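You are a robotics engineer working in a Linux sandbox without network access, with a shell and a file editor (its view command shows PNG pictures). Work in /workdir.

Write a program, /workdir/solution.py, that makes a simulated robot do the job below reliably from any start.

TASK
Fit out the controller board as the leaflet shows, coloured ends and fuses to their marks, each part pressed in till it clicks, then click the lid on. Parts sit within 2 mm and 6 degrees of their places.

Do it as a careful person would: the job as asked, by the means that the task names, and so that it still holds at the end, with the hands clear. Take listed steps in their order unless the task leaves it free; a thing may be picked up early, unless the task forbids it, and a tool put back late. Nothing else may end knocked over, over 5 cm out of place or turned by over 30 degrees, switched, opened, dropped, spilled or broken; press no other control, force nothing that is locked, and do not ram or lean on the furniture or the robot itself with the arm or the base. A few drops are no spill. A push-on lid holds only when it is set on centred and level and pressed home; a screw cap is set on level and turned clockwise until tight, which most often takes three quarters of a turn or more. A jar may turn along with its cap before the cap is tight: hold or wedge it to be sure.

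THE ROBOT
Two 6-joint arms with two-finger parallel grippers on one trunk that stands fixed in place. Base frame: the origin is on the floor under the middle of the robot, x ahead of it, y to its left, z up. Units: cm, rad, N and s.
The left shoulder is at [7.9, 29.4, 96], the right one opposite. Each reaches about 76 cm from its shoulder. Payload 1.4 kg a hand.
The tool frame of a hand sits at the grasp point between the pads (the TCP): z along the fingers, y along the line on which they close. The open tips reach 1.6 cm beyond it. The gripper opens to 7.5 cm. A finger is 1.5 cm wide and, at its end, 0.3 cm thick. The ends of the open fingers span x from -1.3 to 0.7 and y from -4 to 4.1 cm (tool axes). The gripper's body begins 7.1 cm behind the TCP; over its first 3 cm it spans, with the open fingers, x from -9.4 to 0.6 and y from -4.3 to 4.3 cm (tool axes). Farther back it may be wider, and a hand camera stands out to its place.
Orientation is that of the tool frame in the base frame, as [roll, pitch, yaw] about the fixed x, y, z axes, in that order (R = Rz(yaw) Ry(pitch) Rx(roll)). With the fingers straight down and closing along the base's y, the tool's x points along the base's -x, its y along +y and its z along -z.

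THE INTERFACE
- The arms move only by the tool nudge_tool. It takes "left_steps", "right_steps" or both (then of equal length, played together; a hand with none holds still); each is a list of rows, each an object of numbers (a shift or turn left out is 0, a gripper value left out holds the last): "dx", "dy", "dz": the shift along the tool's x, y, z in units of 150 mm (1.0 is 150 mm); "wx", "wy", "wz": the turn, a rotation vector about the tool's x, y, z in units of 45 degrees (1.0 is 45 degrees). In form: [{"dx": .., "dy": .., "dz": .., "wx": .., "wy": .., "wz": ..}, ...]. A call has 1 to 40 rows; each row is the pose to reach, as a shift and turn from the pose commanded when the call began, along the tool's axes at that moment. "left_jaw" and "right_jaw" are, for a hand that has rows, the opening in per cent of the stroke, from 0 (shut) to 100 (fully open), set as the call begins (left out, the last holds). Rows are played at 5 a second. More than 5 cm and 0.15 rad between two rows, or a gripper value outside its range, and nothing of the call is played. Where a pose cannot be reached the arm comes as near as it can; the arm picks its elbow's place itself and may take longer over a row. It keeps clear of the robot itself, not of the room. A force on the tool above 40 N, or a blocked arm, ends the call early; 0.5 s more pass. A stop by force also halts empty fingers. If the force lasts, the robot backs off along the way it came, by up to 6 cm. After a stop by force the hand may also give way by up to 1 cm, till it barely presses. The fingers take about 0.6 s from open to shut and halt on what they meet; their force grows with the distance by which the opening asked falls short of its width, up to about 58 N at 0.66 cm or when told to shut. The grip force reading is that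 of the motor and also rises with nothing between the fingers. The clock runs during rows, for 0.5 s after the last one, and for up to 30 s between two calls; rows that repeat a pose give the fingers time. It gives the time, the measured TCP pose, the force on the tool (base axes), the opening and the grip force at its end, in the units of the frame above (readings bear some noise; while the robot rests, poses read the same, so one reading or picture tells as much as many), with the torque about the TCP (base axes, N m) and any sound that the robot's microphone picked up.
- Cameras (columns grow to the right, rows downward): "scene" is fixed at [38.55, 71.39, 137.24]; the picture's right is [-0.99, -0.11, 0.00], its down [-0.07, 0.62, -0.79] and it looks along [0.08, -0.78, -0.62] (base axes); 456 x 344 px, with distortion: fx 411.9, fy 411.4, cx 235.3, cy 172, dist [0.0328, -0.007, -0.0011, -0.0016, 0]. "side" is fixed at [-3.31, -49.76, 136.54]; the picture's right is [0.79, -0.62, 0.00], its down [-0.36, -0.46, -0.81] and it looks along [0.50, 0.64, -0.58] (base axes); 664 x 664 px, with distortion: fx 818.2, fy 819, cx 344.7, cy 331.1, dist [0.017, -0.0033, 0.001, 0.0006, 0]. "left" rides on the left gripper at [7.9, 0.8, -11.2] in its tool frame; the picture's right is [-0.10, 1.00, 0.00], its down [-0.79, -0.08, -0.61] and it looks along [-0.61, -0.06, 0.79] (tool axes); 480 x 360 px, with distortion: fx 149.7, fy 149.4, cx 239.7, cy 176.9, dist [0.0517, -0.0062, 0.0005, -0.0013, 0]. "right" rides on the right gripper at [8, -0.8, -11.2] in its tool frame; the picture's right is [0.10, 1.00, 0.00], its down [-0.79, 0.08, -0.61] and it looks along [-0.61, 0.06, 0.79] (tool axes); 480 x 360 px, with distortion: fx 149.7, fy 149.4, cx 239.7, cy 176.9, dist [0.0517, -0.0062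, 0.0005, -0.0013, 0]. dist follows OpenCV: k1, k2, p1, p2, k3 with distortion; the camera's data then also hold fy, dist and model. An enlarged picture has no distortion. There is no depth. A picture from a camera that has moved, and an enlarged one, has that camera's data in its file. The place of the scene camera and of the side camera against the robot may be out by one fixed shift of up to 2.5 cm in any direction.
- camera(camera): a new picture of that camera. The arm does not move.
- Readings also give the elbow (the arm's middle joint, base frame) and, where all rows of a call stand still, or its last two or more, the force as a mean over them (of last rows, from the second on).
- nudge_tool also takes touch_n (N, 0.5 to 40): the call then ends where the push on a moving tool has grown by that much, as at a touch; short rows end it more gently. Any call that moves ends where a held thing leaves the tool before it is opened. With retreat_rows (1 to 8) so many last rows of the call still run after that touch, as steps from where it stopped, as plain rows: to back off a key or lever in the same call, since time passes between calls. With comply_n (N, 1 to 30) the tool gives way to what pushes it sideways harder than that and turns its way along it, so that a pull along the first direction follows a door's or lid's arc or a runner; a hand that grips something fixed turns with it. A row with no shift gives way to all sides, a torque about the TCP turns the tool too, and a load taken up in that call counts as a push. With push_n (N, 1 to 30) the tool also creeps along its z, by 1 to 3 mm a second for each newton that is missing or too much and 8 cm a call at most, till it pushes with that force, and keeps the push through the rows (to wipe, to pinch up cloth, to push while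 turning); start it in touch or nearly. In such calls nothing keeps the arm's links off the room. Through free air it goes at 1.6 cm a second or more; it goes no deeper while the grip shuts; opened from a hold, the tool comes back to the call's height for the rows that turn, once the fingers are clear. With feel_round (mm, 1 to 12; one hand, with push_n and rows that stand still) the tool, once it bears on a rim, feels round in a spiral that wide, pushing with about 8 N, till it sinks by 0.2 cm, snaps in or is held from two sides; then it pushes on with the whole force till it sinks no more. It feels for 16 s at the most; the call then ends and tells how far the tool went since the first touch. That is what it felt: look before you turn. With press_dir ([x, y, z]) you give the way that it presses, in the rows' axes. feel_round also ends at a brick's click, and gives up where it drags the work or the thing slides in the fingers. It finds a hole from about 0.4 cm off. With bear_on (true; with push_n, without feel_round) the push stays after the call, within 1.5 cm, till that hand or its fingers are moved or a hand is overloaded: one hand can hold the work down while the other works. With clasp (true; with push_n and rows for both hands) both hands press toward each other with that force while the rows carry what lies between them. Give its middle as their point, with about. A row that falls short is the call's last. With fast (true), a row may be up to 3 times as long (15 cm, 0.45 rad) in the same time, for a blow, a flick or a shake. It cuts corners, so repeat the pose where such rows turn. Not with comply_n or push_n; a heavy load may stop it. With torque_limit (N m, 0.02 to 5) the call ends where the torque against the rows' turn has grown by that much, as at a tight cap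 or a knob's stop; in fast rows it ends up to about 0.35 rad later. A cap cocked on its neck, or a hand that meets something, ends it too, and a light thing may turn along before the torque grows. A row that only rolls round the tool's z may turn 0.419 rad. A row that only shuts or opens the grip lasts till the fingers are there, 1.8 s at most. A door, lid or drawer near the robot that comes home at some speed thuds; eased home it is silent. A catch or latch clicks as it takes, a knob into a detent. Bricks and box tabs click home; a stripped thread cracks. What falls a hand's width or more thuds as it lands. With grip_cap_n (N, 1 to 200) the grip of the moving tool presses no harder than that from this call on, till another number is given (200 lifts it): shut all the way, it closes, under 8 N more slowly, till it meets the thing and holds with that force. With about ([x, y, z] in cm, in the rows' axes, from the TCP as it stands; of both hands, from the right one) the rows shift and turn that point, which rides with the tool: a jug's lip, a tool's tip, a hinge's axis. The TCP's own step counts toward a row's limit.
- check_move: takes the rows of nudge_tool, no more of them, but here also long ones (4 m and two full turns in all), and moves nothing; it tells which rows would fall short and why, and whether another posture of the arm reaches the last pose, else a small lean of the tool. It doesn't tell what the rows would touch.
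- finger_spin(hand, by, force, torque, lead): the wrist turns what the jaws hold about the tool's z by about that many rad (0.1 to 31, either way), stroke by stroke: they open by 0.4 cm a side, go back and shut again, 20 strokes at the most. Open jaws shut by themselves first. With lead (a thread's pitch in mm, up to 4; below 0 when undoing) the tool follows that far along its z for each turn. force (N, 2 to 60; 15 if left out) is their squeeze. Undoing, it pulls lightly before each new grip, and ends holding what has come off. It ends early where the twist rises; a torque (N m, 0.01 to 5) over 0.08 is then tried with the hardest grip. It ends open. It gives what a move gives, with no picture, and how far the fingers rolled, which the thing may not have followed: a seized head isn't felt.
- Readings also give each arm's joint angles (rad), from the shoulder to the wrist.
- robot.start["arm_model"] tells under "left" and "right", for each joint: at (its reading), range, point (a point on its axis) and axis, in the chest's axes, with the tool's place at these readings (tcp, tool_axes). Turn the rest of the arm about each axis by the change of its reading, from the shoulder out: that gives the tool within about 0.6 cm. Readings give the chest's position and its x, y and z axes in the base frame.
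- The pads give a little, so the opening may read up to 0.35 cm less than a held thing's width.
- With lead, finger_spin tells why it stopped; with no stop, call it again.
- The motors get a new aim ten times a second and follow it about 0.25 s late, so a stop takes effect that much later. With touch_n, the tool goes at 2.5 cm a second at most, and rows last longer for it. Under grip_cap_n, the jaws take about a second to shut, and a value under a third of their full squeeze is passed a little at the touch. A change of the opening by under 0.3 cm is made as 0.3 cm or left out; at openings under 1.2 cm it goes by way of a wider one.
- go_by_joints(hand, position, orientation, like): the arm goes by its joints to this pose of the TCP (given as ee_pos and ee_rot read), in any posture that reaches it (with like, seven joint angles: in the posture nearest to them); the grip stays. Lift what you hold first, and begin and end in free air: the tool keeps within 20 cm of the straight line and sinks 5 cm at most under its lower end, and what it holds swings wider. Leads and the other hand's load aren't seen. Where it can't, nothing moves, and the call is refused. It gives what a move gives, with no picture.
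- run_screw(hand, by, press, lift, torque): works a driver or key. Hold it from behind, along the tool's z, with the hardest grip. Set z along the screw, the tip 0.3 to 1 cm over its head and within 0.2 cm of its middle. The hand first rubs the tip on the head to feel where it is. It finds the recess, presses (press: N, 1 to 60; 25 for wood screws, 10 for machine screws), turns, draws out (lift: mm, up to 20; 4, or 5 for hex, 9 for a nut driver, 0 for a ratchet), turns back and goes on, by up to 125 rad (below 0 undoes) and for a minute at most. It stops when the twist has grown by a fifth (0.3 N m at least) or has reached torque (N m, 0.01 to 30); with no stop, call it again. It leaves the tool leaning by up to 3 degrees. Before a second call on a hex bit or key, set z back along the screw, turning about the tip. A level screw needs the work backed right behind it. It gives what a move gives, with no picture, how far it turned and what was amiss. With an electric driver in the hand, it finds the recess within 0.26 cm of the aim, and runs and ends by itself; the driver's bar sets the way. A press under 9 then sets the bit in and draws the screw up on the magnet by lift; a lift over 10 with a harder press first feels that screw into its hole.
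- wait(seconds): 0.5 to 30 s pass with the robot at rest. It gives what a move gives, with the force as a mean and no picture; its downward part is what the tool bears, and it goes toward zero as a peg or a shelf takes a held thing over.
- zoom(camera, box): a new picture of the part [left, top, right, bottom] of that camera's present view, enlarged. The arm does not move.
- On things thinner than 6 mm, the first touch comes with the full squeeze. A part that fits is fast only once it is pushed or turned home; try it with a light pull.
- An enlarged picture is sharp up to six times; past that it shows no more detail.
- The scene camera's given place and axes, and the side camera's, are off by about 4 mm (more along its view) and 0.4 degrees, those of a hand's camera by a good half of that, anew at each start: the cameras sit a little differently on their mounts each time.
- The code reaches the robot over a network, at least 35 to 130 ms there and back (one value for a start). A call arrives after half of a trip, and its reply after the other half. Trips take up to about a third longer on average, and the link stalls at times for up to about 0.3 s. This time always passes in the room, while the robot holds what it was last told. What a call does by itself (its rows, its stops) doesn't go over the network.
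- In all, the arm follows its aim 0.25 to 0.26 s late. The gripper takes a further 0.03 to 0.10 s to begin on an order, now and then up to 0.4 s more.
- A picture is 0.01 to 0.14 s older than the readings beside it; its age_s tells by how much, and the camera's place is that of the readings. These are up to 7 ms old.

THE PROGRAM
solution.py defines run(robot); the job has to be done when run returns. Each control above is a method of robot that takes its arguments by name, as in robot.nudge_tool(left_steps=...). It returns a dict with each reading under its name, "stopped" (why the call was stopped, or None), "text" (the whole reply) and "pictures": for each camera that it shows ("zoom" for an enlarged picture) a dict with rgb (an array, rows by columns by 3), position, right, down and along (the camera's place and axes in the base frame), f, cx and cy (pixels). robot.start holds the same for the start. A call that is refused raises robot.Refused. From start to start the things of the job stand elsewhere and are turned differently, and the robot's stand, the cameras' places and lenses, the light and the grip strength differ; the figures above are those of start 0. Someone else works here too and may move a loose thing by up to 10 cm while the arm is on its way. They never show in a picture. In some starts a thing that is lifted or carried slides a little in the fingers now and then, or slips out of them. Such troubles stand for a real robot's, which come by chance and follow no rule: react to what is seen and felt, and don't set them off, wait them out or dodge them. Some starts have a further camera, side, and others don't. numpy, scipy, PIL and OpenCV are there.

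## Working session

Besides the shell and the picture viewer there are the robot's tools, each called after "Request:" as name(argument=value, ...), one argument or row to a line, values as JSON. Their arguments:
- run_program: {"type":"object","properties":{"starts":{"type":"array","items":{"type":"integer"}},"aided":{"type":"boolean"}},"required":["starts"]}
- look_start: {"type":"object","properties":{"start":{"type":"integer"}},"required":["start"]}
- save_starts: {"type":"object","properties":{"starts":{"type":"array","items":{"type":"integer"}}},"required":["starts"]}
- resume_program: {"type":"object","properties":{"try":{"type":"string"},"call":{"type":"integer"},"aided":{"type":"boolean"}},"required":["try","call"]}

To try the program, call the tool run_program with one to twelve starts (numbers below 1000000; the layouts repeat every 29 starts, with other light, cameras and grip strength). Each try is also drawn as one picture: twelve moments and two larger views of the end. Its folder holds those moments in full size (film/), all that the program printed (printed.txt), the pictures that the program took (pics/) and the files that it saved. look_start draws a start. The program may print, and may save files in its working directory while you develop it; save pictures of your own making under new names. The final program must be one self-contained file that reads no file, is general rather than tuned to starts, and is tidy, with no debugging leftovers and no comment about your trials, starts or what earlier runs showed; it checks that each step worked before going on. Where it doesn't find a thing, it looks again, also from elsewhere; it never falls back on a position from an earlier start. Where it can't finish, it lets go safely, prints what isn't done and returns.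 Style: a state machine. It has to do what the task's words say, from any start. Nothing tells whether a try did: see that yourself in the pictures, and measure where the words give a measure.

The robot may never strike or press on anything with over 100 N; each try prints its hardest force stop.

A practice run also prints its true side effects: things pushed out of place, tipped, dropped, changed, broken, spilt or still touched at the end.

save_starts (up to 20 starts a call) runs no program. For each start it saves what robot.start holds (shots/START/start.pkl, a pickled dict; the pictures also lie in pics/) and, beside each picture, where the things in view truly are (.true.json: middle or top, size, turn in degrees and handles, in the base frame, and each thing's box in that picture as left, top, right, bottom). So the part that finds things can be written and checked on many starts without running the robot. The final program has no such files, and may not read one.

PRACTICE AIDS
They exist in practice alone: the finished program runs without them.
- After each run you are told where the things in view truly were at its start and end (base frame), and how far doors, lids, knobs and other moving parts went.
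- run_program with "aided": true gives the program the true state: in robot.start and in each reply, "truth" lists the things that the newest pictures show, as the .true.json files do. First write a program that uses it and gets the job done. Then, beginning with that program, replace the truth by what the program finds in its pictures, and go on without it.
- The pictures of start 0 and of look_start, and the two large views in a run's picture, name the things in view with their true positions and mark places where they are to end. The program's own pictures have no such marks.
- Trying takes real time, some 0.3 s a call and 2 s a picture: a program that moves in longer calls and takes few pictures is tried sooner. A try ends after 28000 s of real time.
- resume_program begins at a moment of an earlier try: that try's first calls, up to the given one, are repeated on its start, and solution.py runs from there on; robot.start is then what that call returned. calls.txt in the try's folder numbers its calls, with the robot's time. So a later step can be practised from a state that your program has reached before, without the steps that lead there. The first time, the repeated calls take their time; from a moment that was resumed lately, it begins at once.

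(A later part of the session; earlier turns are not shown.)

Request:
run_program(
  starts=[230,231,234,235,238,239,252,256,257,258,261,266],
)

```text
start 230: the program ran to its end; ended at 993 s after 565 calls; force stops 0; side effects: none; picture: runs/033_start230/film.png
truly, at the start (base frame, cm): controller board middle [48.0, 16.0, 75.0], turned -91.0 degrees; motor driver middle [53.7, -0.5, 75.6], turned -91.0 degrees; motor driver middle [53.6, -5.5, 75.6], turned -91.0 degrees; motor driver middle [53.5, -10.5, 75.6], turned -91.0 degrees; motor driver middle [48.9, -0.5, 75.6], turned -91.0 degrees; motor driver middle [48.8, -5.5, 75.6], turned -91.0 degrees; red blade fuse middle [34.7, -0.2, 75.4], turned -91.0 degrees; blue blade fuse middle [34.6, -5.2, 75.4], turned -91.0 degrees; terminal block middle [43.6, -0.4, 75.4], turned -91.0 degrees; terminal block middle [43.5, -5.4, 75.4], turned -91.0 degrees; plug-in relay middle [48.0, -10.5, 75.8], turned -91.0 degrees; radio module middle [37.9, -10.3, 75.3], turned -91.0 degrees; fan lid middle [43.8, -21.4, 77.5], turned -1.0 degrees; purple t-shirt middle [40.8, 40.9, 77.9], its own corners (two of the hem, then the upper outer ends) [[44.0, 45.0, 74.5], [41.5, 40.1, 74.5], [29.6, 39.8, 74.5], [36.9, 43.4, 74.5]], the middle of its top edge [38.4, 41.7, 81.3], 16% lying open; laundry basket middle [40.8, 42.0, 77.5], turned -90.0 degrees; antistatic tray middle [44.0, -13.1, 74.6], turned -91.0 degrees
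truly, at the end (base frame, cm): controller board middle [48.0, 16.1, 75.0], turned -91.0 degrees; motor driver middle [51.9, 19.2, 76.4], turned -90.0 degrees; motor driver middle [51.8, 12.8, 76.4], turned -90.0 degrees; motor driver middle [51.8, 16.0, 76.4], turned -91.0 degrees; motor driver middle [51.9, 22.4, 76.4], turned -91.0 degrees; motor driver middle [51.7, 9.6, 76.4], turned -91.0 degrees; red blade fuse middle [47.9, 22.5, 76.1], turned 89.0 degrees; blue blade fuse middle [47.8, 18.9, 76.1], turned -90.0 degrees; terminal block middle [44.0, 22.5, 76.1], turned -91.0 degrees; terminal block middle [43.9, 18.9, 76.1], turned -90.0 degrees; plug-in relay middle [45.8, 14.7, 76.6], turned -91.0 degrees; radio module middle [45.8, 10.1, 76.1], turned -91.0 degrees; fan lid middle [48.0, 16.1, 78.0], turned -91.0 degrees; purple t-shirt middle [40.8, 40.9, 77.9], its own corners (two of the hem, then the upper outer ends) [[44.0, 45.0, 74.5], [41.5, 40.1, 74.5], [29.6, 39.8, 74.5], [36.9, 43.4, 74.5]], the middle of its top edge [38.4, 41.7, 81.3], 16% lying open; laundry basket middle [40.8, 42.0, 77.5], turned -90.0 degrees; folded teal t-shirt middle [44.1, -43.5, 77.1], turned -89.0 degrees
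All parts and the lid have clicked in.

start 231: the program ran to its end; ended at 955 s after 546 calls; force stops 0; side effects: none; picture: runs/033_start231/film.png
truly, at the start (base frame, cm): controller board middle [47.0, 23.0, 75.0], turned 3.0 degrees; motor driver middle [56.4, 7.2, 75.6], turned -80.0 degrees; motor driver middle [57.3, 2.3, 75.6], turned -80.0 degrees; motor driver middle [58.1, -2.6, 75.6], turned -80.0 degrees; motor driver middle [51.7, 6.4, 75.6], turned -80.0 degrees; motor driver middle [52.5, 1.5, 75.6], turned -80.0 degrees; red blade fuse middle [37.7, 4.1, 75.4], turned -80.0 degrees; blue blade fuse middle [38.5, -0.9, 75.4], turned -80.0 degrees; terminal block middle [46.5, 5.6, 75.4], turned -80.0 degrees; terminal block middle [47.3, 0.6, 75.4], turned -80.0 degrees; plug-in relay middle [52.7, -3.5, 75.8], turned -80.0 degrees; radio module middle [42.7, -5.2, 75.3], turned -80.0 degrees; fan lid middle [50.5, -15.1, 77.5], turned 10.0 degrees; antistatic tray middle [49.2, -6.9, 74.6], turned -80.0 degrees; folded teal t-shirt middle [49.1, -38.5, 77.1], turned -89.0 degrees; folded teal t-shirt middle [50.0, -39.2, 75.0], turned -91.0 degrees
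truly, at the end (base frame, cm): controller board middle [47.0, 23.0, 75.0], turned 3.0 degrees; motor driver middle [46.8, 26.8, 76.4], turned 3.0 degrees; motor driver middle [40.4, 26.5, 76.4], turned 4.0 degrees; motor driver middle [43.6, 26.6, 76.4], turned 3.0 degrees; motor driver middle [53.2, 27.1, 76.4], turned 3.0 degrees; motor driver middle [50.0, 27.0, 76.4], turned 3.0 degrees; red blade fuse middle [40.7, 22.5, 76.1], turned 3.0 degrees; blue blade fuse middle [44.3, 22.7, 76.1], turned 3.0 degrees; terminal block middle [44.5, 18.8, 76.1], turned 3.0 degrees; terminal block middle [40.9, 18.6, 76.1], turned 3.0 degrees; plug-in relay middle [48.5, 20.9, 76.6], turned -177.0 degrees; radio module middle [53.1, 21.2, 76.1], turned 3.0 degrees; fan lid middle [47.0, 23.0, 78.0], turned -177.0 degrees; purple t-shirt middle [45.8, 45.9, 77.9], its own corners (two of the hem, then the upper outer ends) [[49.0, 50.0, 74.5], [46.5, 45.1, 74.5], [34.6, 44.8, 74.5], [41.9, 48.4, 74.5]], the middle of its top edge [43.4, 46.7, 81.3], 16% lying open; folded teal t-shirt middle [49.1, -38.5, 77.1], turned -89.0 degrees; laundry basket middle [45.8, 47.0, 77.5], turned -90.0 degrees
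All parts and the lid have clicked in.

start 234: the program ran to its end; ended at 819 s after 480 calls; force stops 0; side effects: none; picture: runs/033_start234/film.png
truly, at the start (base frame, cm): controller board middle [47.8, 18.6, 75.0], turned -21.0 degrees; motor driver middle [51.3, 3.5, 75.6], turned -90.0 degrees; motor driver middle [51.3, -1.5, 75.6], turned -90.0 degrees; motor driver middle [51.3, -6.5, 75.6], turned -90.0 degrees; motor driver middle [46.5, 3.5, 75.6], turned -90.0 degrees; motor driver middle [46.5, -1.5, 75.6], turned -90.0 degrees; red blade fuse middle [32.3, 3.5, 75.4], turned -90.0 degrees; blue blade fuse middle [32.3, -1.5, 75.4], turned -90.0 degrees; terminal block middle [41.2, 3.5, 75.4], turned -90.0 degrees; terminal block middle [41.2, -1.5, 75.4], turned -90.0 degrees; plug-in relay middle [45.8, -6.5, 75.8], turned -90.0 degrees; radio module middle [35.7, -6.5, 75.3], turned -90.0 degrees; fan lid middle [41.8, -17.5, 77.5], turned 0.0 degrees; antistatic tray middle [41.8, -9.2, 74.6], turned -90.0 degrees; folded teal t-shirt middle [39.1, -38.5, 77.1], turned -89.0 degrees; purple t-shirt middle [35.8, 45.9, 77.9], its own corners (two of the hem, then the upper outer ends) [[39.0, 50.0, 74.5], [36.5, 45.1, 74.5], [24.6, 44.8, 74.5], [31.9, 48.4, 74.5]], the middle of its top edge [33.4, 46.7, 81.3], 16% lying open
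truly, at the end (base frame, cm): controller board middle [47.7, 18.6, 75.0], turned -21.0 degrees; motor driver middle [52.1, 21.0, 76.4], turned -21.0 degrees; motor driver middle [46.1, 23.3, 76.4], turned -21.0 degrees; motor driver middle [43.1, 24.5, 76.4], turned -21.0 degrees; motor driver middle [55.1, 19.8, 76.4], turned -21.0 degrees; motor driver middle [49.1, 22.2, 76.4], turned -21.0 degrees; red blade fuse middle [41.7, 20.7, 76.1], turned -21.0 degrees; blue blade fuse middle [45.1, 19.4, 76.2], turned -21.0 degrees; terminal block middle [43.6, 15.8, 76.1], turned -21.0 degrees; terminal block middle [40.3, 17.1, 76.1], turned -21.0 degrees; plug-in relay middle [48.3, 16.1, 76.6], turned -22.0 degrees; radio module middle [52.6, 14.5, 76.1], turned -21.0 degrees; fan lid middle [47.7, 18.6, 78.0], turned 159.0 degrees; purple t-shirt middle [35.8, 45.9, 77.9], its own corners (two of the hem, then the upper outer ends) [[39.0, 50.0, 74.5], [36.5, 45.1, 74.5], [24.6, 44.8, 74.5], [31.9, 48.4, 74.5]], the middle of its top edge [33.4, 46.7, 81.3], 16% lying open; folded teal t-shirt middle [39.1, -38.5, 77.1], turned -89.0 degrees; laundry basket middle [35.8, 47.0, 77.5], turned -90.0 degrees
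All parts and the lid have clicked in.

start 235: the program ran to its end; ended at 1300 s after 719 calls; force stops 0; side effects: none; picture: runs/033_start235/film.png
truly, at the start (base frame, cm): controller board middle [45.7, 10.8, 75.0], turned -87.0 degrees; motor driver middle [52.8, -4.7, 75.6], turned -88.0 degrees; motor driver middle [53.0, -9.7, 75.6], turned -88.0 degrees; motor driver middle [53.2, -14.7, 75.6], turned -88.0 degrees; motor driver middle [48.0, -4.9, 75.6], turned -88.0 degrees; motor driver middle [48.2, -9.9, 75.6], turned -88.0 degrees; red blade fuse middle [33.8, -5.5, 75.4], turned -88.0 degrees; blue blade fuse middle [34.0, -10.5, 75.4], turned -88.0 degrees; terminal block middle [42.7, -5.1, 75.4], turned -88.0 degrees; terminal block middle [42.9, -10.1, 75.4], turned -88.0 degrees; plug-in relay middle [47.7, -14.9, 75.8], turned -88.0 degrees; radio module middle [37.6, -15.3, 75.3], turned -88.0 degrees; fan lid middle [44.2, -26.0, 77.5], turned 2.0 degrees; antistatic tray middle [43.8, -17.8, 74.6], turned -88.0 degrees; purple t-shirt middle [35.8, 35.9, 77.9], its own corners (two of the hem, then the upper outer ends) [[39.0, 40.0, 74.5], [36.5, 35.1, 74.5], [24.6, 34.8, 74.5], [31.9, 38.4, 74.5]], the middle of its top edge [33.4, 36.7, 81.3], 16% lying open; laundry basket middle [35.8, 37.0, 77.5], turned -90.0 degrees
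truly, at the end (base frame, cm): controller board middle [45.7, 10.8, 75.0], turned -87.0 degrees; motor driver middle [49.2, 17.4, 76.4], turned -86.0 degrees; motor driver middle [49.4, 14.2, 76.4], turned -86.0 degrees; motor driver middle [49.5, 11.0, 76.4], turned -86.0 degrees; motor driver middle [49.9, 4.6, 76.4], turned -87.0 degrees; motor driver middle [49.7, 7.8, 76.4], turned -86.0 degrees; red blade fuse middle [45.2, 17.2, 76.1], turned -87.0 degrees; blue blade fuse middle [45.4, 13.5, 76.1], turned -87.0 degrees; terminal block middle [41.5, 13.4, 76.1], turned -87.0 degrees; terminal block middle [41.3, 17.0, 76.1], turned -87.0 degrees; plug-in relay middle [43.6, 9.3, 76.6], turned -86.0 degrees; radio module middle [44.0, 4.7, 76.1], turned -87.0 degrees; fan lid middle [45.7, 10.8, 78.0], turned -87.0 degrees; purple t-shirt middle [35.8, 35.9, 77.9], its own corners (two of the hem, then the upper outer ends) [[39.0, 40.0, 74.5], [36.5, 35.1, 74.5], [24.6, 34.8, 74.5], [31.9, 38.4, 74.5]], the middle of its top edge [33.4, 36.7, 81.3], 16% lying open; laundry basket middle [35.8, 37.0, 77.5], turned -90.0 degrees; folded teal t-shirt middle [39.1, -48.5, 77.1], turned -89.0 degrees
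All parts and the lid have clicked in.

start 238: the program ran to its end; ended at 924 s after 556 calls; force stops 0; side effects: none; picture: runs/033_start238/film.png
truly, at the start (base frame, cm): controller board middle [45.6, 15.8, 75.0], turned -90.0 degrees; motor driver middle [50.4, -0.9, 75.6], turned -92.0 degrees; motor driver middle [50.2, -5.9, 75.6], turned -92.0 degrees; motor driver middle [49.9, -10.9, 75.6], turned -92.0 degrees; motor driver middle [45.6, -0.7, 75.6], turned -92.0 degrees; motor driver middle [45.4, -5.7, 75.6], turned -92.0 degrees; red blade fuse middle [31.4, -0.1, 75.4], turned -92.0 degrees; blue blade fuse middle [31.2, -5.1, 75.4], turned -92.0 degrees; terminal block middle [40.3, -0.4, 75.4], turned -92.0 degrees; terminal block middle [40.1, -5.4, 75.4], turned -92.0 degrees; plug-in relay middle [44.4, -10.6, 75.8], turned -92.0 degrees; radio module middle [34.3, -10.2, 75.3], turned -92.0 degrees; fan lid middle [40.0, -21.4, 77.5], turned -2.0 degrees; antistatic tray middle [40.3, -13.2, 74.6], turned -92.0 degrees; purple t-shirt middle [35.8, 40.9, 77.9], its own corners (two of the hem, then the upper outer ends) [[39.0, 45.0, 74.5], [36.5, 40.1, 74.5], [24.6, 39.8, 74.5], [31.9, 43.4, 74.5]], the middle of its top edge [33.4, 41.7, 81.3], 16% lying open; laundry basket middle [35.8, 42.0, 77.5], turned -90.0 degrees
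truly, at the end (base frame, cm): controller board middle [45.6, 15.8, 75.0], turned -90.0 degrees; motor driver middle [49.4, 15.8, 76.4], turned -90.0 degrees; motor driver middle [49.4, 22.2, 76.4], turned -89.0 degrees; motor driver middle [49.4, 19.0, 76.4], turned -89.0 degrees; motor driver middle [49.4, 9.4, 76.4], turned -90.0 degrees; motor driver middle [49.4, 12.6, 76.4], turned -90.0 degrees; red blade fuse middle [45.4, 22.3, 76.1], turned 90.0 degrees; blue blade fuse middle [45.4, 18.6, 76.1], turned -90.0 degrees; terminal block middle [41.5, 18.6, 76.1], turned -90.0 degrees; terminal block middle [41.5, 22.2, 76.1], turned -89.0 degrees; plug-in relay middle [43.3, 14.4, 76.6], turned -90.0 degrees; radio module middle [43.4, 9.8, 76.1], turned -90.0 degrees; fan lid middle [45.6, 15.8, 78.0], turned 90.0 degrees; purple t-shirt middle [35.8, 40.9, 77.9], its own corners (two of the hem, then the upper outer ends) [[39.0, 45.0, 74.5], [36.5, 40.1, 74.5], [24.6, 39.8, 74.5], [31.9, 43.4, 74.5]], the middle of its top edge [33.4, 41.7, 81.3], 16% lying open; laundry basket middle [35.8, 42.0, 77.5], turned -90.0 degrees; folded teal t-shirt middle [39.1, -43.5, 77.1], turned -89.0 degrees
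All parts and the lid have clicked in.

start 239: the program ran to its end; ended at 860 s after 502 calls; force stops 0; side effects: none; picture: runs/033_start239/film.png
truly, at the start (base frame, cm): controller board middle [46.4, 20.9, 75.0], turned -87.0 degrees; motor driver middle [52.8, 4.7, 75.6], turned -88.0 degrees; motor driver middle [52.9, -0.3, 75.6], turned -88.0 degrees; motor driver middle [53.1, -5.3, 75.6], turned -88.0 degrees; motor driver middle [48.0, 4.5, 75.6], turned -88.0 degrees; motor driver middle [48.1, -0.5, 75.6], turned -88.0 degrees; red blade fuse middle [33.8, 4.2, 75.4], turned -88.0 degrees; blue blade fuse middle [34.0, -0.8, 75.4], turned -88.0 degrees; terminal block middle [42.7, 4.4, 75.4], turned -88.0 degrees; terminal block middle [42.8, -0.6, 75.4], turned -88.0 degrees; plug-in relay middle [47.6, -5.5, 75.8], turned -88.0 degrees; radio module middle [37.5, -5.8, 75.3], turned -88.0 degrees; fan lid middle [43.9, -16.6, 77.5], turned 2.0 degrees; antistatic tray middle [43.7, -8.3, 74.6], turned -88.0 degrees; folded teal t-shirt middle [44.1, -38.5, 77.1], turned -89.0 degrees; folded teal t-shirt middle [45.0, -39.2, 75.0], turned -91.0 degrees
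truly, at the end (base frame, cm): controller board middle [46.4, 21.0, 75.0], turned -87.0 degrees; motor driver middle [50.4, 18.0, 76.4], turned -87.0 degrees; motor driver middle [50.0, 24.4, 76.4], turned -87.0 degrees; motor driver middle [49.9, 27.6, 76.4], turned -87.0 degrees; motor driver middle [50.2, 21.2, 76.4], turned -87.0 degrees; motor driver middle [50.5, 14.8, 76.4], turned -87.0 degrees; red blade fuse middle [45.9, 27.3, 76.1], turned 93.0 degrees; blue blade fuse middle [46.1, 23.7, 76.1], turned -87.0 degrees; terminal block middle [42.2, 23.6, 76.1], turned -87.0 degrees; terminal block middle [42.0, 27.2, 76.1], turned -87.0 degrees; plug-in relay middle [44.3, 19.5, 76.6], turned -87.0 degrees; radio module middle [44.6, 14.9, 76.1], turned -87.0 degrees; fan lid middle [46.4, 21.0, 78.0], turned 93.0 degrees; folded teal t-shirt middle [44.1, -38.5, 77.1], turned -89.0 degrees; purple t-shirt middle [40.8, 45.9, 77.9], its own corners (two of the hem, then the upper outer ends) [[44.0, 50.0, 74.5], [41.5, 45.1, 74.5], [29.6, 44.8, 74.5], [36.9, 48.4, 74.5]], the middle of its top edge [38.4, 46.7, 81.3], 16% lying open; laundry basket middle [40.8, 47.0, 77.5], turned -90.0 degrees
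All parts and the lid have clicked in.

start 252: the program ran to its end; ended at 1170 s after 668 calls; force stops 0; side effects: none; picture: runs/033_start252/film.png
truly, at the start (base frame, cm): controller board middle [55.5, 17.1, 75.0], turned -175.0 degrees; motor driver middle [56.8, 2.6, 75.6], turned -91.0 degrees; motor driver middle [56.7, -2.4, 75.6], turned -91.0 degrees; motor driver middle [56.6, -7.4, 75.6], turned -91.0 degrees; motor driver middle [52.0, 2.8, 75.6], turned -91.0 degrees; motor driver middle [51.9, -2.2, 75.6], turned -91.0 degrees; red blade fuse middle [37.8, 3.1, 75.4], turned -91.0 degrees; blue blade fuse middle [37.7, -1.9, 75.4], turned -91.0 degrees; terminal block middle [46.7, 2.9, 75.4], turned -91.0 degrees; terminal block middle [46.6, -2.1, 75.4], turned -91.0 degrees; plug-in relay middle [51.1, -7.2, 75.8], turned -91.0 degrees; radio module middle [41.0, -7.0, 75.3], turned -91.0 degrees; fan lid middle [46.8, -18.1, 77.5], turned -1.0 degrees; antistatic tray middle [47.0, -9.8, 74.6], turned -91.0 degrees; purple t-shirt middle [45.8, 40.9, 77.9], its own corners (two of the hem, then the upper outer ends) [[49.0, 45.0, 74.5], [46.5, 40.1, 74.5], [34.6, 39.8, 74.5], [41.9, 43.4, 74.5]], the middle of its top edge [43.4, 41.7, 81.3], 16% lying open; laundry basket middle [45.8, 42.0, 77.5], turned -90.0 degrees
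truly, at the end (base frame, cm): controller board middle [55.4, 17.1, 75.0], turned -175.0 degrees; motor driver middle [55.7, 13.3, 76.4], turned -175.0 degrees; motor driver middle [49.3, 12.8, 76.4], turned -176.0 degrees; motor driver middle [52.5, 13.1, 76.4], turned -175.0 degrees; motor driver middle [62.1, 13.8, 76.4], turned -175.0 degrees; motor driver middle [58.9, 13.6, 76.4], turned -176.0 degrees; red blade fuse middle [61.7, 17.8, 76.1], turned 6.0 degrees; blue blade fuse middle [58.2, 17.5, 76.1], turned 5.0 degrees; terminal block middle [57.9, 21.4, 76.1], turned -175.0 degrees; terminal block middle [61.4, 21.7, 76.1], turned -175.0 degrees; plug-in relay middle [53.8, 19.2, 76.6], turned 5.0 degrees; radio module middle [49.2, 18.8, 76.1], turned -176.0 degrees; fan lid middle [55.4, 17.1, 78.0], turned 5.0 degrees; purple t-shirt middle [45.8, 40.9, 77.9], its own corners (two of the hem, then the upper outer ends) [[49.0, 45.0, 74.5], [46.5, 40.1, 74.5], [34.6, 39.8, 74.5], [41.9, 43.4, 74.5]], the middle of its top edge [43.4, 41.7, 81.3], 16% lying open; laundry basket middle [45.8, 42.0, 77.5], turned -90.0 degrees; folded teal t-shirt middle [49.1, -43.5, 77.1], turned -89.0 degrees
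All parts and the lid have clicked in.

start 256: the program ran to its end; ended at 890 s after 526 calls; force stops 0; side effects: none; picture: runs/033_start256/film.png
truly, at the start (base frame, cm): controller board middle [49.0, 20.5, 75.0], turned -89.0 degrees; motor driver middle [55.2, 5.2, 75.6], turned -88.0 degrees; motor driver middle [55.3, 0.2, 75.6], turned -88.0 degrees; motor driver middle [55.5, -4.8, 75.6], turned -88.0 degrees; motor driver middle [50.4, 5.0, 75.6], turned -88.0 degrees; motor driver middle [50.5, 0.0, 75.6], turned -88.0 degrees; red blade fuse middle [36.2, 4.5, 75.4], turned -88.0 degrees; blue blade fuse middle [36.3, -0.5, 75.4], turned -88.0 degrees; terminal block middle [45.1, 4.8, 75.4], turned -88.0 degrees; terminal block middle [45.2, -0.2, 75.4], turned -88.0 degrees; plug-in relay middle [50.0, -5.0, 75.8], turned -88.0 degrees; radio module middle [39.9, -5.4, 75.3], turned -88.0 degrees; fan lid middle [46.4, -16.1, 77.5], turned 2.0 degrees; antistatic tray middle [46.1, -7.8, 74.6], turned -88.0 degrees; purple t-shirt middle [40.8, 45.9, 77.9], its own corners (two of the hem, then the upper outer ends) [[44.0, 50.0, 74.5], [41.5, 45.1, 74.5], [29.6, 44.8, 74.5], [36.9, 48.4, 74.5]], the middle of its top edge [38.4, 46.7, 81.3], 16% lying open; laundry basket middle [40.8, 47.0, 77.5], turned -90.0 degrees
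truly, at the end (base frame, cm): controller board middle [49.0, 20.5, 75.0], turned -89.0 degrees; motor driver middle [52.8, 20.5, 76.4], turned -89.0 degrees; motor driver middle [52.8, 23.7, 76.4], turned -89.0 degrees; motor driver middle [52.7, 26.9, 76.4], turned -89.0 degrees; motor driver middle [52.9, 14.1, 76.4], turned -89.0 degrees; motor driver middle [52.9, 17.3, 76.4], turned -89.0 degrees; red blade fuse middle [48.7, 26.8, 76.1], turned 91.0 degrees; blue blade fuse middle [48.8, 23.3, 76.1], turned -89.0 degrees; terminal block middle [44.9, 23.2, 76.1], turned -89.0 degrees; terminal block middle [44.8, 26.8, 76.1], turned -89.0 degrees; plug-in relay middle [46.8, 19.0, 76.6], turned -89.0 degrees; radio module middle [47.0, 14.4, 76.1], turned -89.0 degrees; fan lid middle [49.0, 20.5, 78.0], turned 91.0 degrees; purple t-shirt middle [40.8, 45.9, 77.9], its own corners (two of the hem, then the upper outer ends) [[44.0, 50.0, 74.5], [41.5, 45.1, 74.5], [29.6, 44.8, 74.5], [36.9, 48.4, 74.5]], the middle of its top edge [38.4, 46.7, 81.3], 16% lying open; folded teal t-shirt middle [44.1, -38.5, 77.1], turned -89.0 degrees; laundry basket middle [40.8, 47.0, 77.5], turned -90.0 degrees
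All parts and the lid have clicked in.

start 257: the program ran to its end; ended at 1248 s after 692 calls; force stops 0; side effects: none; picture: runs/033_start257/film.png
truly, at the start (base frame, cm): controller board middle [52.9, 11.6, 75.0], turned 16.0 degrees; motor driver middle [57.8, -6.4, 75.6], turned -90.0 degrees; motor driver middle [57.8, -11.4, 75.6], turned -90.0 degrees; motor driver middle [57.8, -16.4, 75.6], turned -90.0 degrees; motor driver middle [53.0, -6.4, 75.6], turned -90.0 degrees; motor driver middle [53.0, -11.4, 75.6], turned -90.0 degrees; red blade fuse middle [38.8, -6.3, 75.4], turned -90.0 degrees; blue blade fuse middle [38.8, -11.3, 75.4], turned -90.0 degrees; terminal block middle [47.7, -6.4, 75.4], turned -90.0 degrees; terminal block middle [47.7, -11.4, 75.4], turned -90.0 degrees; plug-in relay middle [52.3, -16.4, 75.8], turned -90.0 degrees; radio module middle [42.2, -16.4, 75.3], turned -90.0 degrees; fan lid middle [48.2, -27.4, 77.5], turned 0.0 degrees; antistatic tray middle [48.2, -19.1, 74.6], turned -90.0 degrees; folded teal t-shirt middle [49.1, -48.5, 77.1], turned -89.0 degrees; folded teal t-shirt middle [50.0, -49.2, 75.0], turned -91.0 degrees
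truly, at the end (base frame, cm): controller board middle [52.9, 11.6, 75.0], turned 16.0 degrees; motor driver middle [45.6, 13.4, 76.4], turned 16.0 degrees; motor driver middle [48.7, 14.4, 76.4], turned 17.0 degrees; motor driver middle [51.8, 15.3, 76.4], turned 17.0 degrees; motor driver middle [54.8, 16.2, 76.4], turned 17.0 degrees; motor driver middle [57.9, 17.1, 76.4], turned 16.0 degrees; red blade fuse middle [46.8, 9.6, 76.1], turned 17.0 degrees; blue blade fuse middle [50.2, 10.6, 76.1], turned 16.0 degrees; terminal block middle [51.3, 6.9, 76.1], turned 17.0 degrees; terminal block middle [47.9, 5.9, 76.1], turned 17.0 degrees; plug-in relay middle [54.8, 9.9, 76.6], turned 17.0 degrees; radio module middle [59.2, 11.3, 76.1], turned 17.0 degrees; fan lid middle [52.9, 11.6, 78.0], turned 16.0 degrees; purple t-shirt middle [45.8, 35.9, 77.9], its own corners (two of the hem, then the upper outer ends) [[49.0, 40.0, 74.5], [46.5, 35.1, 74.5], [34.6, 34.8, 74.5], [41.9, 38.4, 74.5]], the middle of its top edge [43.4, 36.7, 81.3], 16% lying open; laundry basket middle [45.8, 37.0, 77.5], turned -90.0 degrees; folded teal t-shirt middle [49.1, -48.5, 77.1], turned -89.0 degrees
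All parts and the lid have clicked in.

start 258: the program ran to its end; ended at 998 s after 560 calls; force stops 0; side effects: none; picture: runs/033_start258/film.png
truly, at the start (base frame, cm): controller board middle [41.6, 11.0, 75.0], turned -161.0 degrees; motor driver middle [51.5, -5.7, 75.6], turned -93.0 degrees; motor driver middle [51.3, -10.7, 75.6], turned -93.0 degrees; motor driver middle [51.0, -15.7, 75.6], turned -93.0 degrees; motor driver middle [46.7, -5.5, 75.6], turned -93.0 degrees; motor driver middle [46.5, -10.5, 75.6], turned -93.0 degrees; red blade fuse middle [32.5, -4.8, 75.4], turned -93.0 degrees; blue blade fuse middle [32.3, -9.8, 75.4], turned -93.0 degrees; terminal block middle [41.4, -5.2, 75.4], turned -93.0 degrees; terminal block middle [41.2, -10.2, 75.4], turned -93.0 degrees; plug-in relay middle [45.5, -15.4, 75.8], turned -93.0 degrees; radio module middle [35.4, -14.9, 75.3], turned -93.0 degrees; fan lid middle [40.9, -26.2, 77.5], turned -3.0 degrees; antistatic tray middle [41.4, -17.9, 74.6], turned -93.0 degrees; purple t-shirt middle [35.8, 35.9, 77.9], its own corners (two of the hem, then the upper outer ends) [[39.0, 40.0, 74.5], [36.5, 35.1, 74.5], [24.6, 34.8, 74.5], [31.9, 38.4, 74.5]], the middle of its top edge [33.4, 36.7, 81.3], 16% lying open; folded teal t-shirt middle [39.1, -48.5, 77.1], turned -89.0 degrees
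truly, at the end (base frame, cm): controller board middle [41.6, 11.0, 75.0], turned -161.0 degrees; motor driver middle [36.8, 5.3, 76.4], turned -161.0 degrees; motor driver middle [42.8, 7.4, 76.4], turned -161.0 degrees; motor driver middle [39.8, 6.3, 76.4], turned -162.0 degrees; motor driver middle [45.9, 8.4, 76.4], turned -160.0 degrees; motor driver middle [48.9, 9.5, 76.4], turned -161.0 degrees; red blade fuse middle [47.6, 13.2, 76.1], turned 19.0 degrees; blue blade fuse middle [44.2, 12.1, 76.1], turned 18.0 degrees; terminal block middle [46.3, 16.9, 76.1], turned -161.0 degrees; terminal block middle [42.9, 15.8, 76.1], turned -161.0 degrees; plug-in relay middle [39.6, 12.6, 76.6], turned 18.0 degrees; radio module middle [35.3, 11.0, 76.1], turned -161.0 degrees; fan lid middle [41.6, 11.0, 78.0], turned 19.0 degrees; purple t-shirt middle [35.8, 35.9, 77.9], its own corners (two of the hem, then the upper outer ends) [[39.0, 40.0, 74.5], [36.5, 35.1, 74.5], [24.6, 34.8, 74.5], [31.9, 38.4, 74.5]], the middle of its top edge [33.4, 36.7, 81.3], 16% lying open; laundry basket middle [35.8, 37.0, 77.5], turned -90.0 degrees; folded teal t-shirt middle [39.1, -48.5, 77.1], turned -89.0 degrees
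All parts and the lid have clicked in.

start 261: the program ran to its end; ended at 1072 s after 643 calls; force stops 0; side effects: none; picture: runs/033_start261/film.png
truly, at the start (base frame, cm): controller board middle [57.7, 21.3, 75.0], turned 0.0 degrees; motor driver middle [56.6, 5.5, 75.6], turned -86.0 degrees; motor driver middle [56.9, 0.5, 75.6], turned -86.0 degrees; motor driver middle [57.2, -4.5, 75.6], turned -86.0 degrees; motor driver middle [51.8, 5.2, 75.6], turned -86.0 degrees; motor driver middle [52.1, 0.2, 75.6], turned -86.0 degrees; red blade fuse middle [37.6, 4.3, 75.4], turned -86.0 degrees; blue blade fuse middle [38.0, -0.7, 75.4], turned -86.0 degrees; terminal block middle [46.5, 4.8, 75.4], turned -86.0 degrees; terminal block middle [46.8, -0.1, 75.4], turned -86.0 degrees; plug-in relay middle [51.8, -4.8, 75.8], turned -86.0 degrees; radio module middle [41.7, -5.5, 75.3], turned -86.0 degrees; fan lid middle [48.5, -16.1, 77.5], turned 4.0 degrees; antistatic tray middle [47.9, -7.8, 74.6], turned -86.0 degrees; purple t-shirt middle [45.8, 45.9, 77.9], its own corners (two of the hem, then the upper outer ends) [[49.0, 50.0, 74.5], [46.5, 45.1, 74.5], [34.6, 44.8, 74.5], [41.9, 48.4, 74.5]], the middle of its top edge [43.4, 46.7, 81.3], 16% lying open; laundry basket middle [45.8, 47.0, 77.5], turned -90.0 degrees
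truly, at the end (base frame, cm): controller board middle [57.8, 21.3, 75.0], turned 1.0 degrees; motor driver middle [57.7, 25.1, 76.4], turned 0.0 degrees; motor driver middle [51.3, 25.1, 76.4], turned 1.0 degrees; motor driver middle [54.5, 25.1, 76.4], turned 1.0 degrees; motor driver middle [64.1, 25.2, 76.4], turned 1.0 degrees; motor driver middle [60.9, 25.2, 76.4], turned 0.0 degrees; red blade fuse middle [51.4, 21.1, 76.1], turned 1.0 degrees; blue blade fuse middle [55.0, 21.1, 76.1], turned 1.0 degrees; terminal block middle [55.0, 17.2, 76.1], turned 0.0 degrees; terminal block middle [51.4, 17.2, 76.1], turned 0.0 degrees; plug-in relay middle [59.2, 19.2, 76.6], turned 0.0 degrees; radio module middle [63.8, 19.3, 76.1], turned 1.0 degrees; fan lid middle [57.8, 21.3, 78.0], turned -180.0 degrees; purple t-shirt middle [45.8, 45.9, 77.9], its own corners (two of the hem, then the upper outer ends) [[49.0, 50.0, 74.5], [46.5, 45.1, 74.5], [34.6, 44.8, 74.5], [41.9, 48.4, 74.5]], the middle of its top edge [43.4, 46.7, 81.3], 16% lying open; folded teal t-shirt middle [49.1, -38.5, 77.1], turned -89.0 degrees; laundry basket middle [45.8, 47.0, 77.5], turned -90.0 degrees
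All parts and the lid have clicked in.

start 266: the program ran to its end; ended at 1319 s after 733 calls; force stops 0; side effects: none; picture: runs/033_start266/film.png
truly, at the start (base frame, cm): controller board middle [56.0, 10.5, 75.0], turned 168.0 degrees; motor driver middle [60.4, -5.3, 75.6], turned -93.0 degrees; motor driver middle [60.1, -10.3, 75.6], turned -93.0 degrees; motor driver middle [59.8, -15.3, 75.6], turned -93.0 degrees; motor driver middle [55.6, -5.0, 75.6], turned -93.0 degrees; motor driver middle [55.3, -10.0, 75.6], turned -93.0 degrees; red blade fuse middle [41.4, -4.2, 75.4], turned -93.0 degrees; blue blade fuse middle [41.1, -9.2, 75.4], turned -93.0 degrees; terminal block middle [50.3, -4.7, 75.4], turned -93.0 degrees; terminal block middle [50.0, -9.7, 75.4], turned -93.0 degrees; plug-in relay middle [54.3, -14.9, 75.8], turned -93.0 degrees; radio module middle [44.2, -14.4, 75.3], turned -93.0 degrees; fan lid middle [49.7, -25.7, 77.5], turned -3.0 degrees; antistatic tray middle [50.2, -17.4, 74.6], turned -93.0 degrees; purple t-shirt middle [45.8, 35.9, 77.9], its own corners (two of the hem, then the upper outer ends) [[49.0, 40.0, 74.5], [46.5, 35.1, 74.5], [34.6, 34.8, 74.5], [41.9, 38.4, 74.5]], the middle of its top edge [43.4, 36.7, 81.3], 16% lying open; laundry basket middle [45.8, 37.0, 77.5], turned -90.0 degrees
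truly, at the end (base frame, cm): controller board middle [55.7, 10.7, 75.0], turned 168.0 degrees; motor driver middle [48.6, 8.3, 76.4], turned 168.0 degrees; motor driver middle [51.8, 7.6, 76.4], turned 168.0 degrees; motor driver middle [54.9, 6.9, 76.4], turned 169.0 degrees; motor driver middle [58.0, 6.3, 76.4], turned 168.0 degrees; motor driver middle [61.1, 5.6, 76.4], turned 168.0 degrees; red blade fuse middle [62.0, 9.5, 76.1], turned -12.0 degrees; blue blade fuse middle [58.4, 10.3, 76.1], turned -13.0 degrees; terminal block middle [59.3, 14.1, 76.1], turned 168.0 degrees; terminal block middle [62.8, 13.3, 76.1], turned 168.0 degrees; plug-in relay middle [54.8, 13.1, 76.6], turned -12.0 degrees; radio module middle [50.3, 14.0, 76.1], turned 168.0 degrees; fan lid middle [55.7, 10.7, 78.0], turned 168.0 degrees; purple t-shirt middle [45.8, 35.9, 77.9], its own corners (two of the hem, then the upper outer ends) [[49.0, 40.0, 74.5], [46.5, 35.1, 74.5], [34.6, 34.8, 74.5], [41.9, 38.4, 74.5]], the middle of its top edge [43.4, 36.7, 81.3], 16% lying open; laundry basket middle [45.8, 37.0, 77.5], turned -90.0 degrees; folded teal t-shirt middle [49.1, -48.5, 77.1], turned -89.0 degrees
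All parts and the lid have clicked in.
```

```bash
cd /workdir && ls runs/033_start266 runs/033_start266/film | head -40; head -5 runs/033_start266/calls.txt; for d in runs/033_*; do echo $d $(grep -v "nudge_tool$\|zoom$" $d/calls.txt | tr '\n' ';' | cut -c1-200); done; md5sum solution.py
```

```text
runs/033_start266:
calls.txt
film
film.png
pics
printed.txt
solution.py

runs/033_start266/film:
00_0s.png
01_43s.png
02_85s.png
03_146s.png
04_209s.png
05_300s.png
06_424s.png
07_588s.png
08_772s.png
09_961s.png
10_1135s.png
11_1319s.png
1 4.8 s nudge_tool
2 7.8 s nudge_tool
3 7.9 s zoom
4 12.5 s nudge_tool
5 17.3 s nudge_tool
runs/033_start230
runs/033_start231
runs/033_start234
runs/033_start235
runs/033_start238
runs/033_start239
runs/033_start252
runs/033_start256
runs/033_start257
runs/033_start258
runs/033_start261
runs/033_start266
bb005d84e6a0a93efaabcfc5af7fbdf3  solution.py
```

View /workdir/runs/033_start266/film.png

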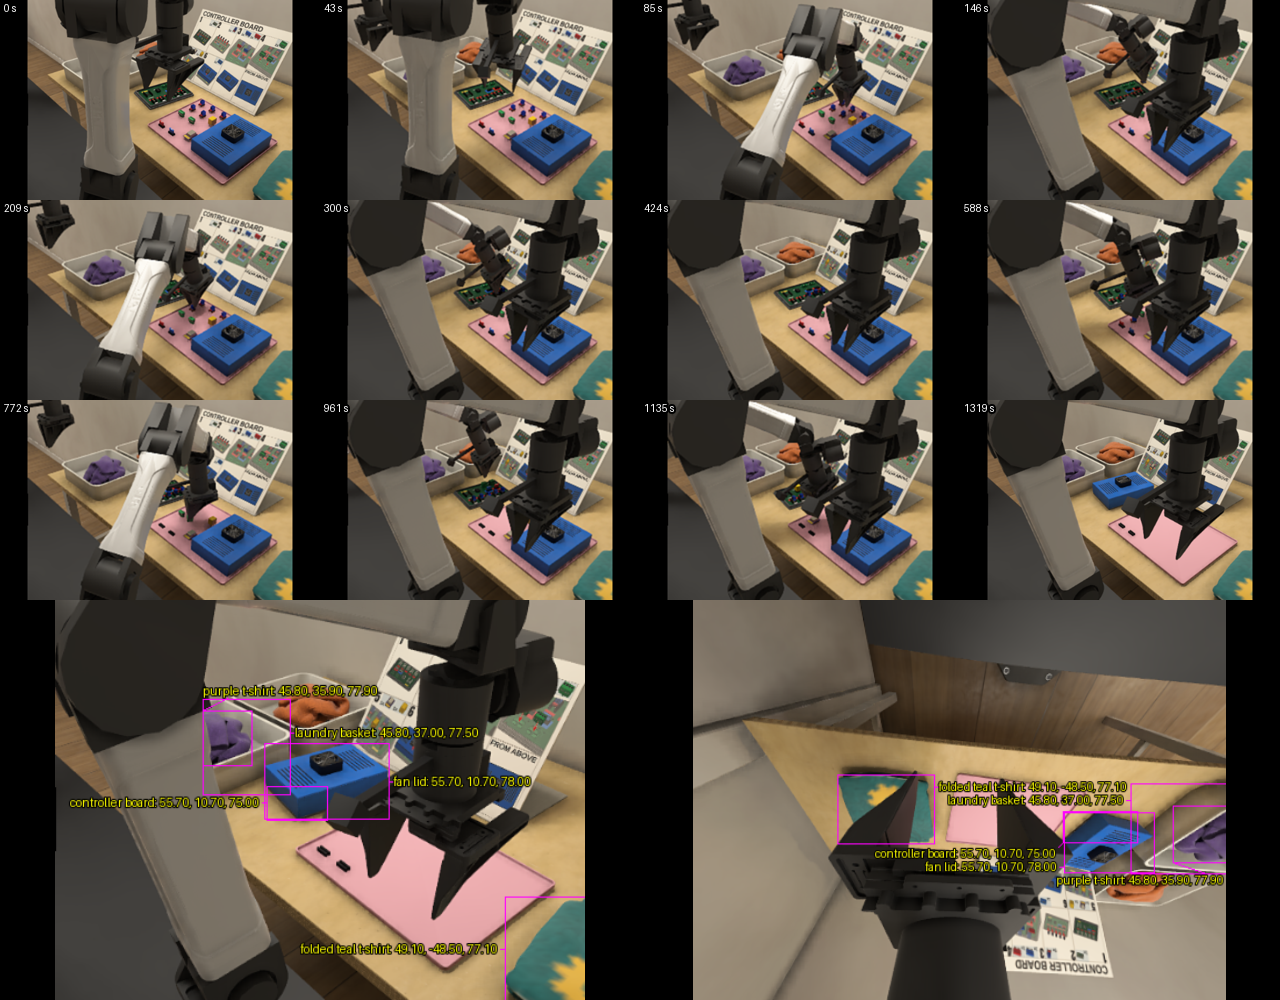

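```bash
cd /workdir && cat > v/t89.py <<'E'
import numpy as np
D="""230 48.0 16.1 -91 51.9 19.2 -90 51.8 12.8 -90 51.8 16.0 -91 51.9 22.4 -91 51.7 9.6 -91 47.9 22.5 89 47.8 18.9 -90 44.0 22.5 -91 43.9 18.9 -90 45.8 14.7 -91 45.8 10.1 -91 48.0 16.1 -91
231 47.0 23.0 3 46.8 26.8 3 40.4 26.5 4 43.6 26.6 3 53.2 27.1 3 50.0 27.0 3 40.7 22.5 3 44.3 22.7 3 44.5 18.8 3 40.9 18.6 3 48.5 20.9 -177 53.1 21.2 3 47.0 23.0 -177
234 47.7 18.6 -21 52.1 21.0 -21 46.1 23.3 -21 43.1 24.5 -21 55.1 19.8 -21 49.1 22.2 -21 41.7 20.7 -21 45.1 19.4 -21 43.6 15.8 -21 40.3 17.1 -21 48.3 16.1 -22 52.6 14.5 -21 47.7 18.6 159
235 45.7 10.8 -87 49.2 17.4 -86 49.4 14.2 -86 49.5 11.0 -86 49.9 4.6 -87 49.7 7.8 -86 45.2 17.2 -87 45.4 13.5 -87 41.5 13.4 -87 41.3 17.0 -87 43.6 9.3 -86 44.0 4.7 -87 45.7 10.8 -87
238 45.6 15.8 -90 49.4 15.8 -90 49.4 22.2 -89 49.4 19.0 -89 49.4 9.4 -90 49.4 12.6 -90 45.4 22.3 90 45.4 18.6 -90 41.5 18.6 -90 41.5 22.2 -89 43.3 14.4 -90 43.4 9.8 -90 45.6 15.8 90
239 46.4 21.0 -87 50.4 18.0 -87 50.0 24.4 -87 49.9 27.6 -87 50.2 21.2 -87 50.5 14.8 -87 45.9 27.3 93 46.1 23.7 -87 42.2 23.6 -87 42.0 27.2 -87 44.3 19.5 -87 44.6 14.9 -87 46.4 21.0 93
252 55.4 17.1 -175 55.7 13.3 -175 49.3 12.8 -176 52.5 13.1 -175 62.1 13.8 -175 58.9 13.6 -176 61.7 17.8 6 58.2 17.5 5 57.9 21.4 -175 61.4 21.7 -175 53.8 19.2 5 49.2 18.8 -176 55.4 17.1 5
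256 49.0 20.5 -89 52.8 20.5 -89 52.8 23.7 -89 52.7 26.9 -89 52.9 14.1 -89 52.9 17.3 -89 48.7 26.8 91 48.8 23.3 -89 44.9 23.2 -89 44.8 26.8 -89 46.8 19.0 -89 47.0 14.4 -89 49.0 20.5 91
257 52.9 11.6 16 45.6 13.4 16 48.7 14.4 17 51.8 15.3 17 54.8 16.2 17 57.9 17.1 16 46.8 9.6 17 50.2 10.6 16 51.3 6.9 17 47.9 5.9 17 54.8 9.9 17 59.2 11.3 17 52.9 11.6 16
258 41.6 11.0 -161 36.8 5.3 -161 42.8 7.4 -161 39.8 6.3 -162 45.9 8.4 -160 48.9 9.5 -161 47.6 13.2 19 44.2 12.1 18 46.3 16.9 -161 42.9 15.8 -161 39.6 12.6 18 35.3 11.0 -161 41.6 11.0 19
261 57.8 21.3 1 57.7 25.1 0 51.3 25.1 1 54.5 25.1 1 64.1 25.2 1 60.9 25.2 0 51.4 21.1 1 55.0 21.1 1 55.0 17.2 0 51.4 17.2 0 59.2 19.2 0 63.8 19.3 1 57.8 21.3 -180
266 55.7 10.7 168 48.6 8.3 168 51.8 7.6 168 54.9 6.9 169 58.0 6.3 168 61.1 5.6 168 62.0 9.5 -12 58.4 10.3 -13 59.3 14.1 168 62.8 13.3 168 54.8 13.1 -12 50.3 14.0 168 55.7 10.7 168"""
S=[[3.2*i+3.8j for i in range(-2,3)]]*5+[[-6.4-.2j],[-2.8-.2j]]+[[-6.4-4.11j,-2.8-4.11j]]*2+[[1.4-2.2j],[6-2.1j],[0]]
M=[360]*5+[180,180,360,360,180,360,180]
for l in D.split('\n'):
    v=np.array(l.split()[1:],float).reshape(-1,3); p=(v[1:,0]-v[0,0]+1j*(v[1:,1]-v[0,1]))*np.exp(-1j*np.radians(v[0,2]))
    print(l.split()[0],'worst mm %.1f'%(10*max(min(abs(q-s) for s in ss) for q,ss in zip(p,S))),'deg',max(abs((a-v[0,2]+m/2)%m-m/2) for a,m in zip(v[1:,2],M)))
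E
python3 v/t89.py; cmp solution.py runs/033_start266/solution.py && echo same file
```

```text
230 worst mm 0.8 deg 1.0
231 worst mm 1.0 deg 1.0
234 worst mm 1.0 deg 1.0
235 worst mm 1.0 deg 1.0
238 worst mm 1.0 deg 1.0
239 worst mm 1.0 deg 0.0
252 worst mm 1.4 deg 1.0
256 worst mm 1.0 deg 0.0
257 worst mm 1.4 deg 1.0
258 worst mm 0.7 deg 1.0
261 worst mm 1.4 deg 1.0
266 worst mm 0.9 deg 1.0
same file
```

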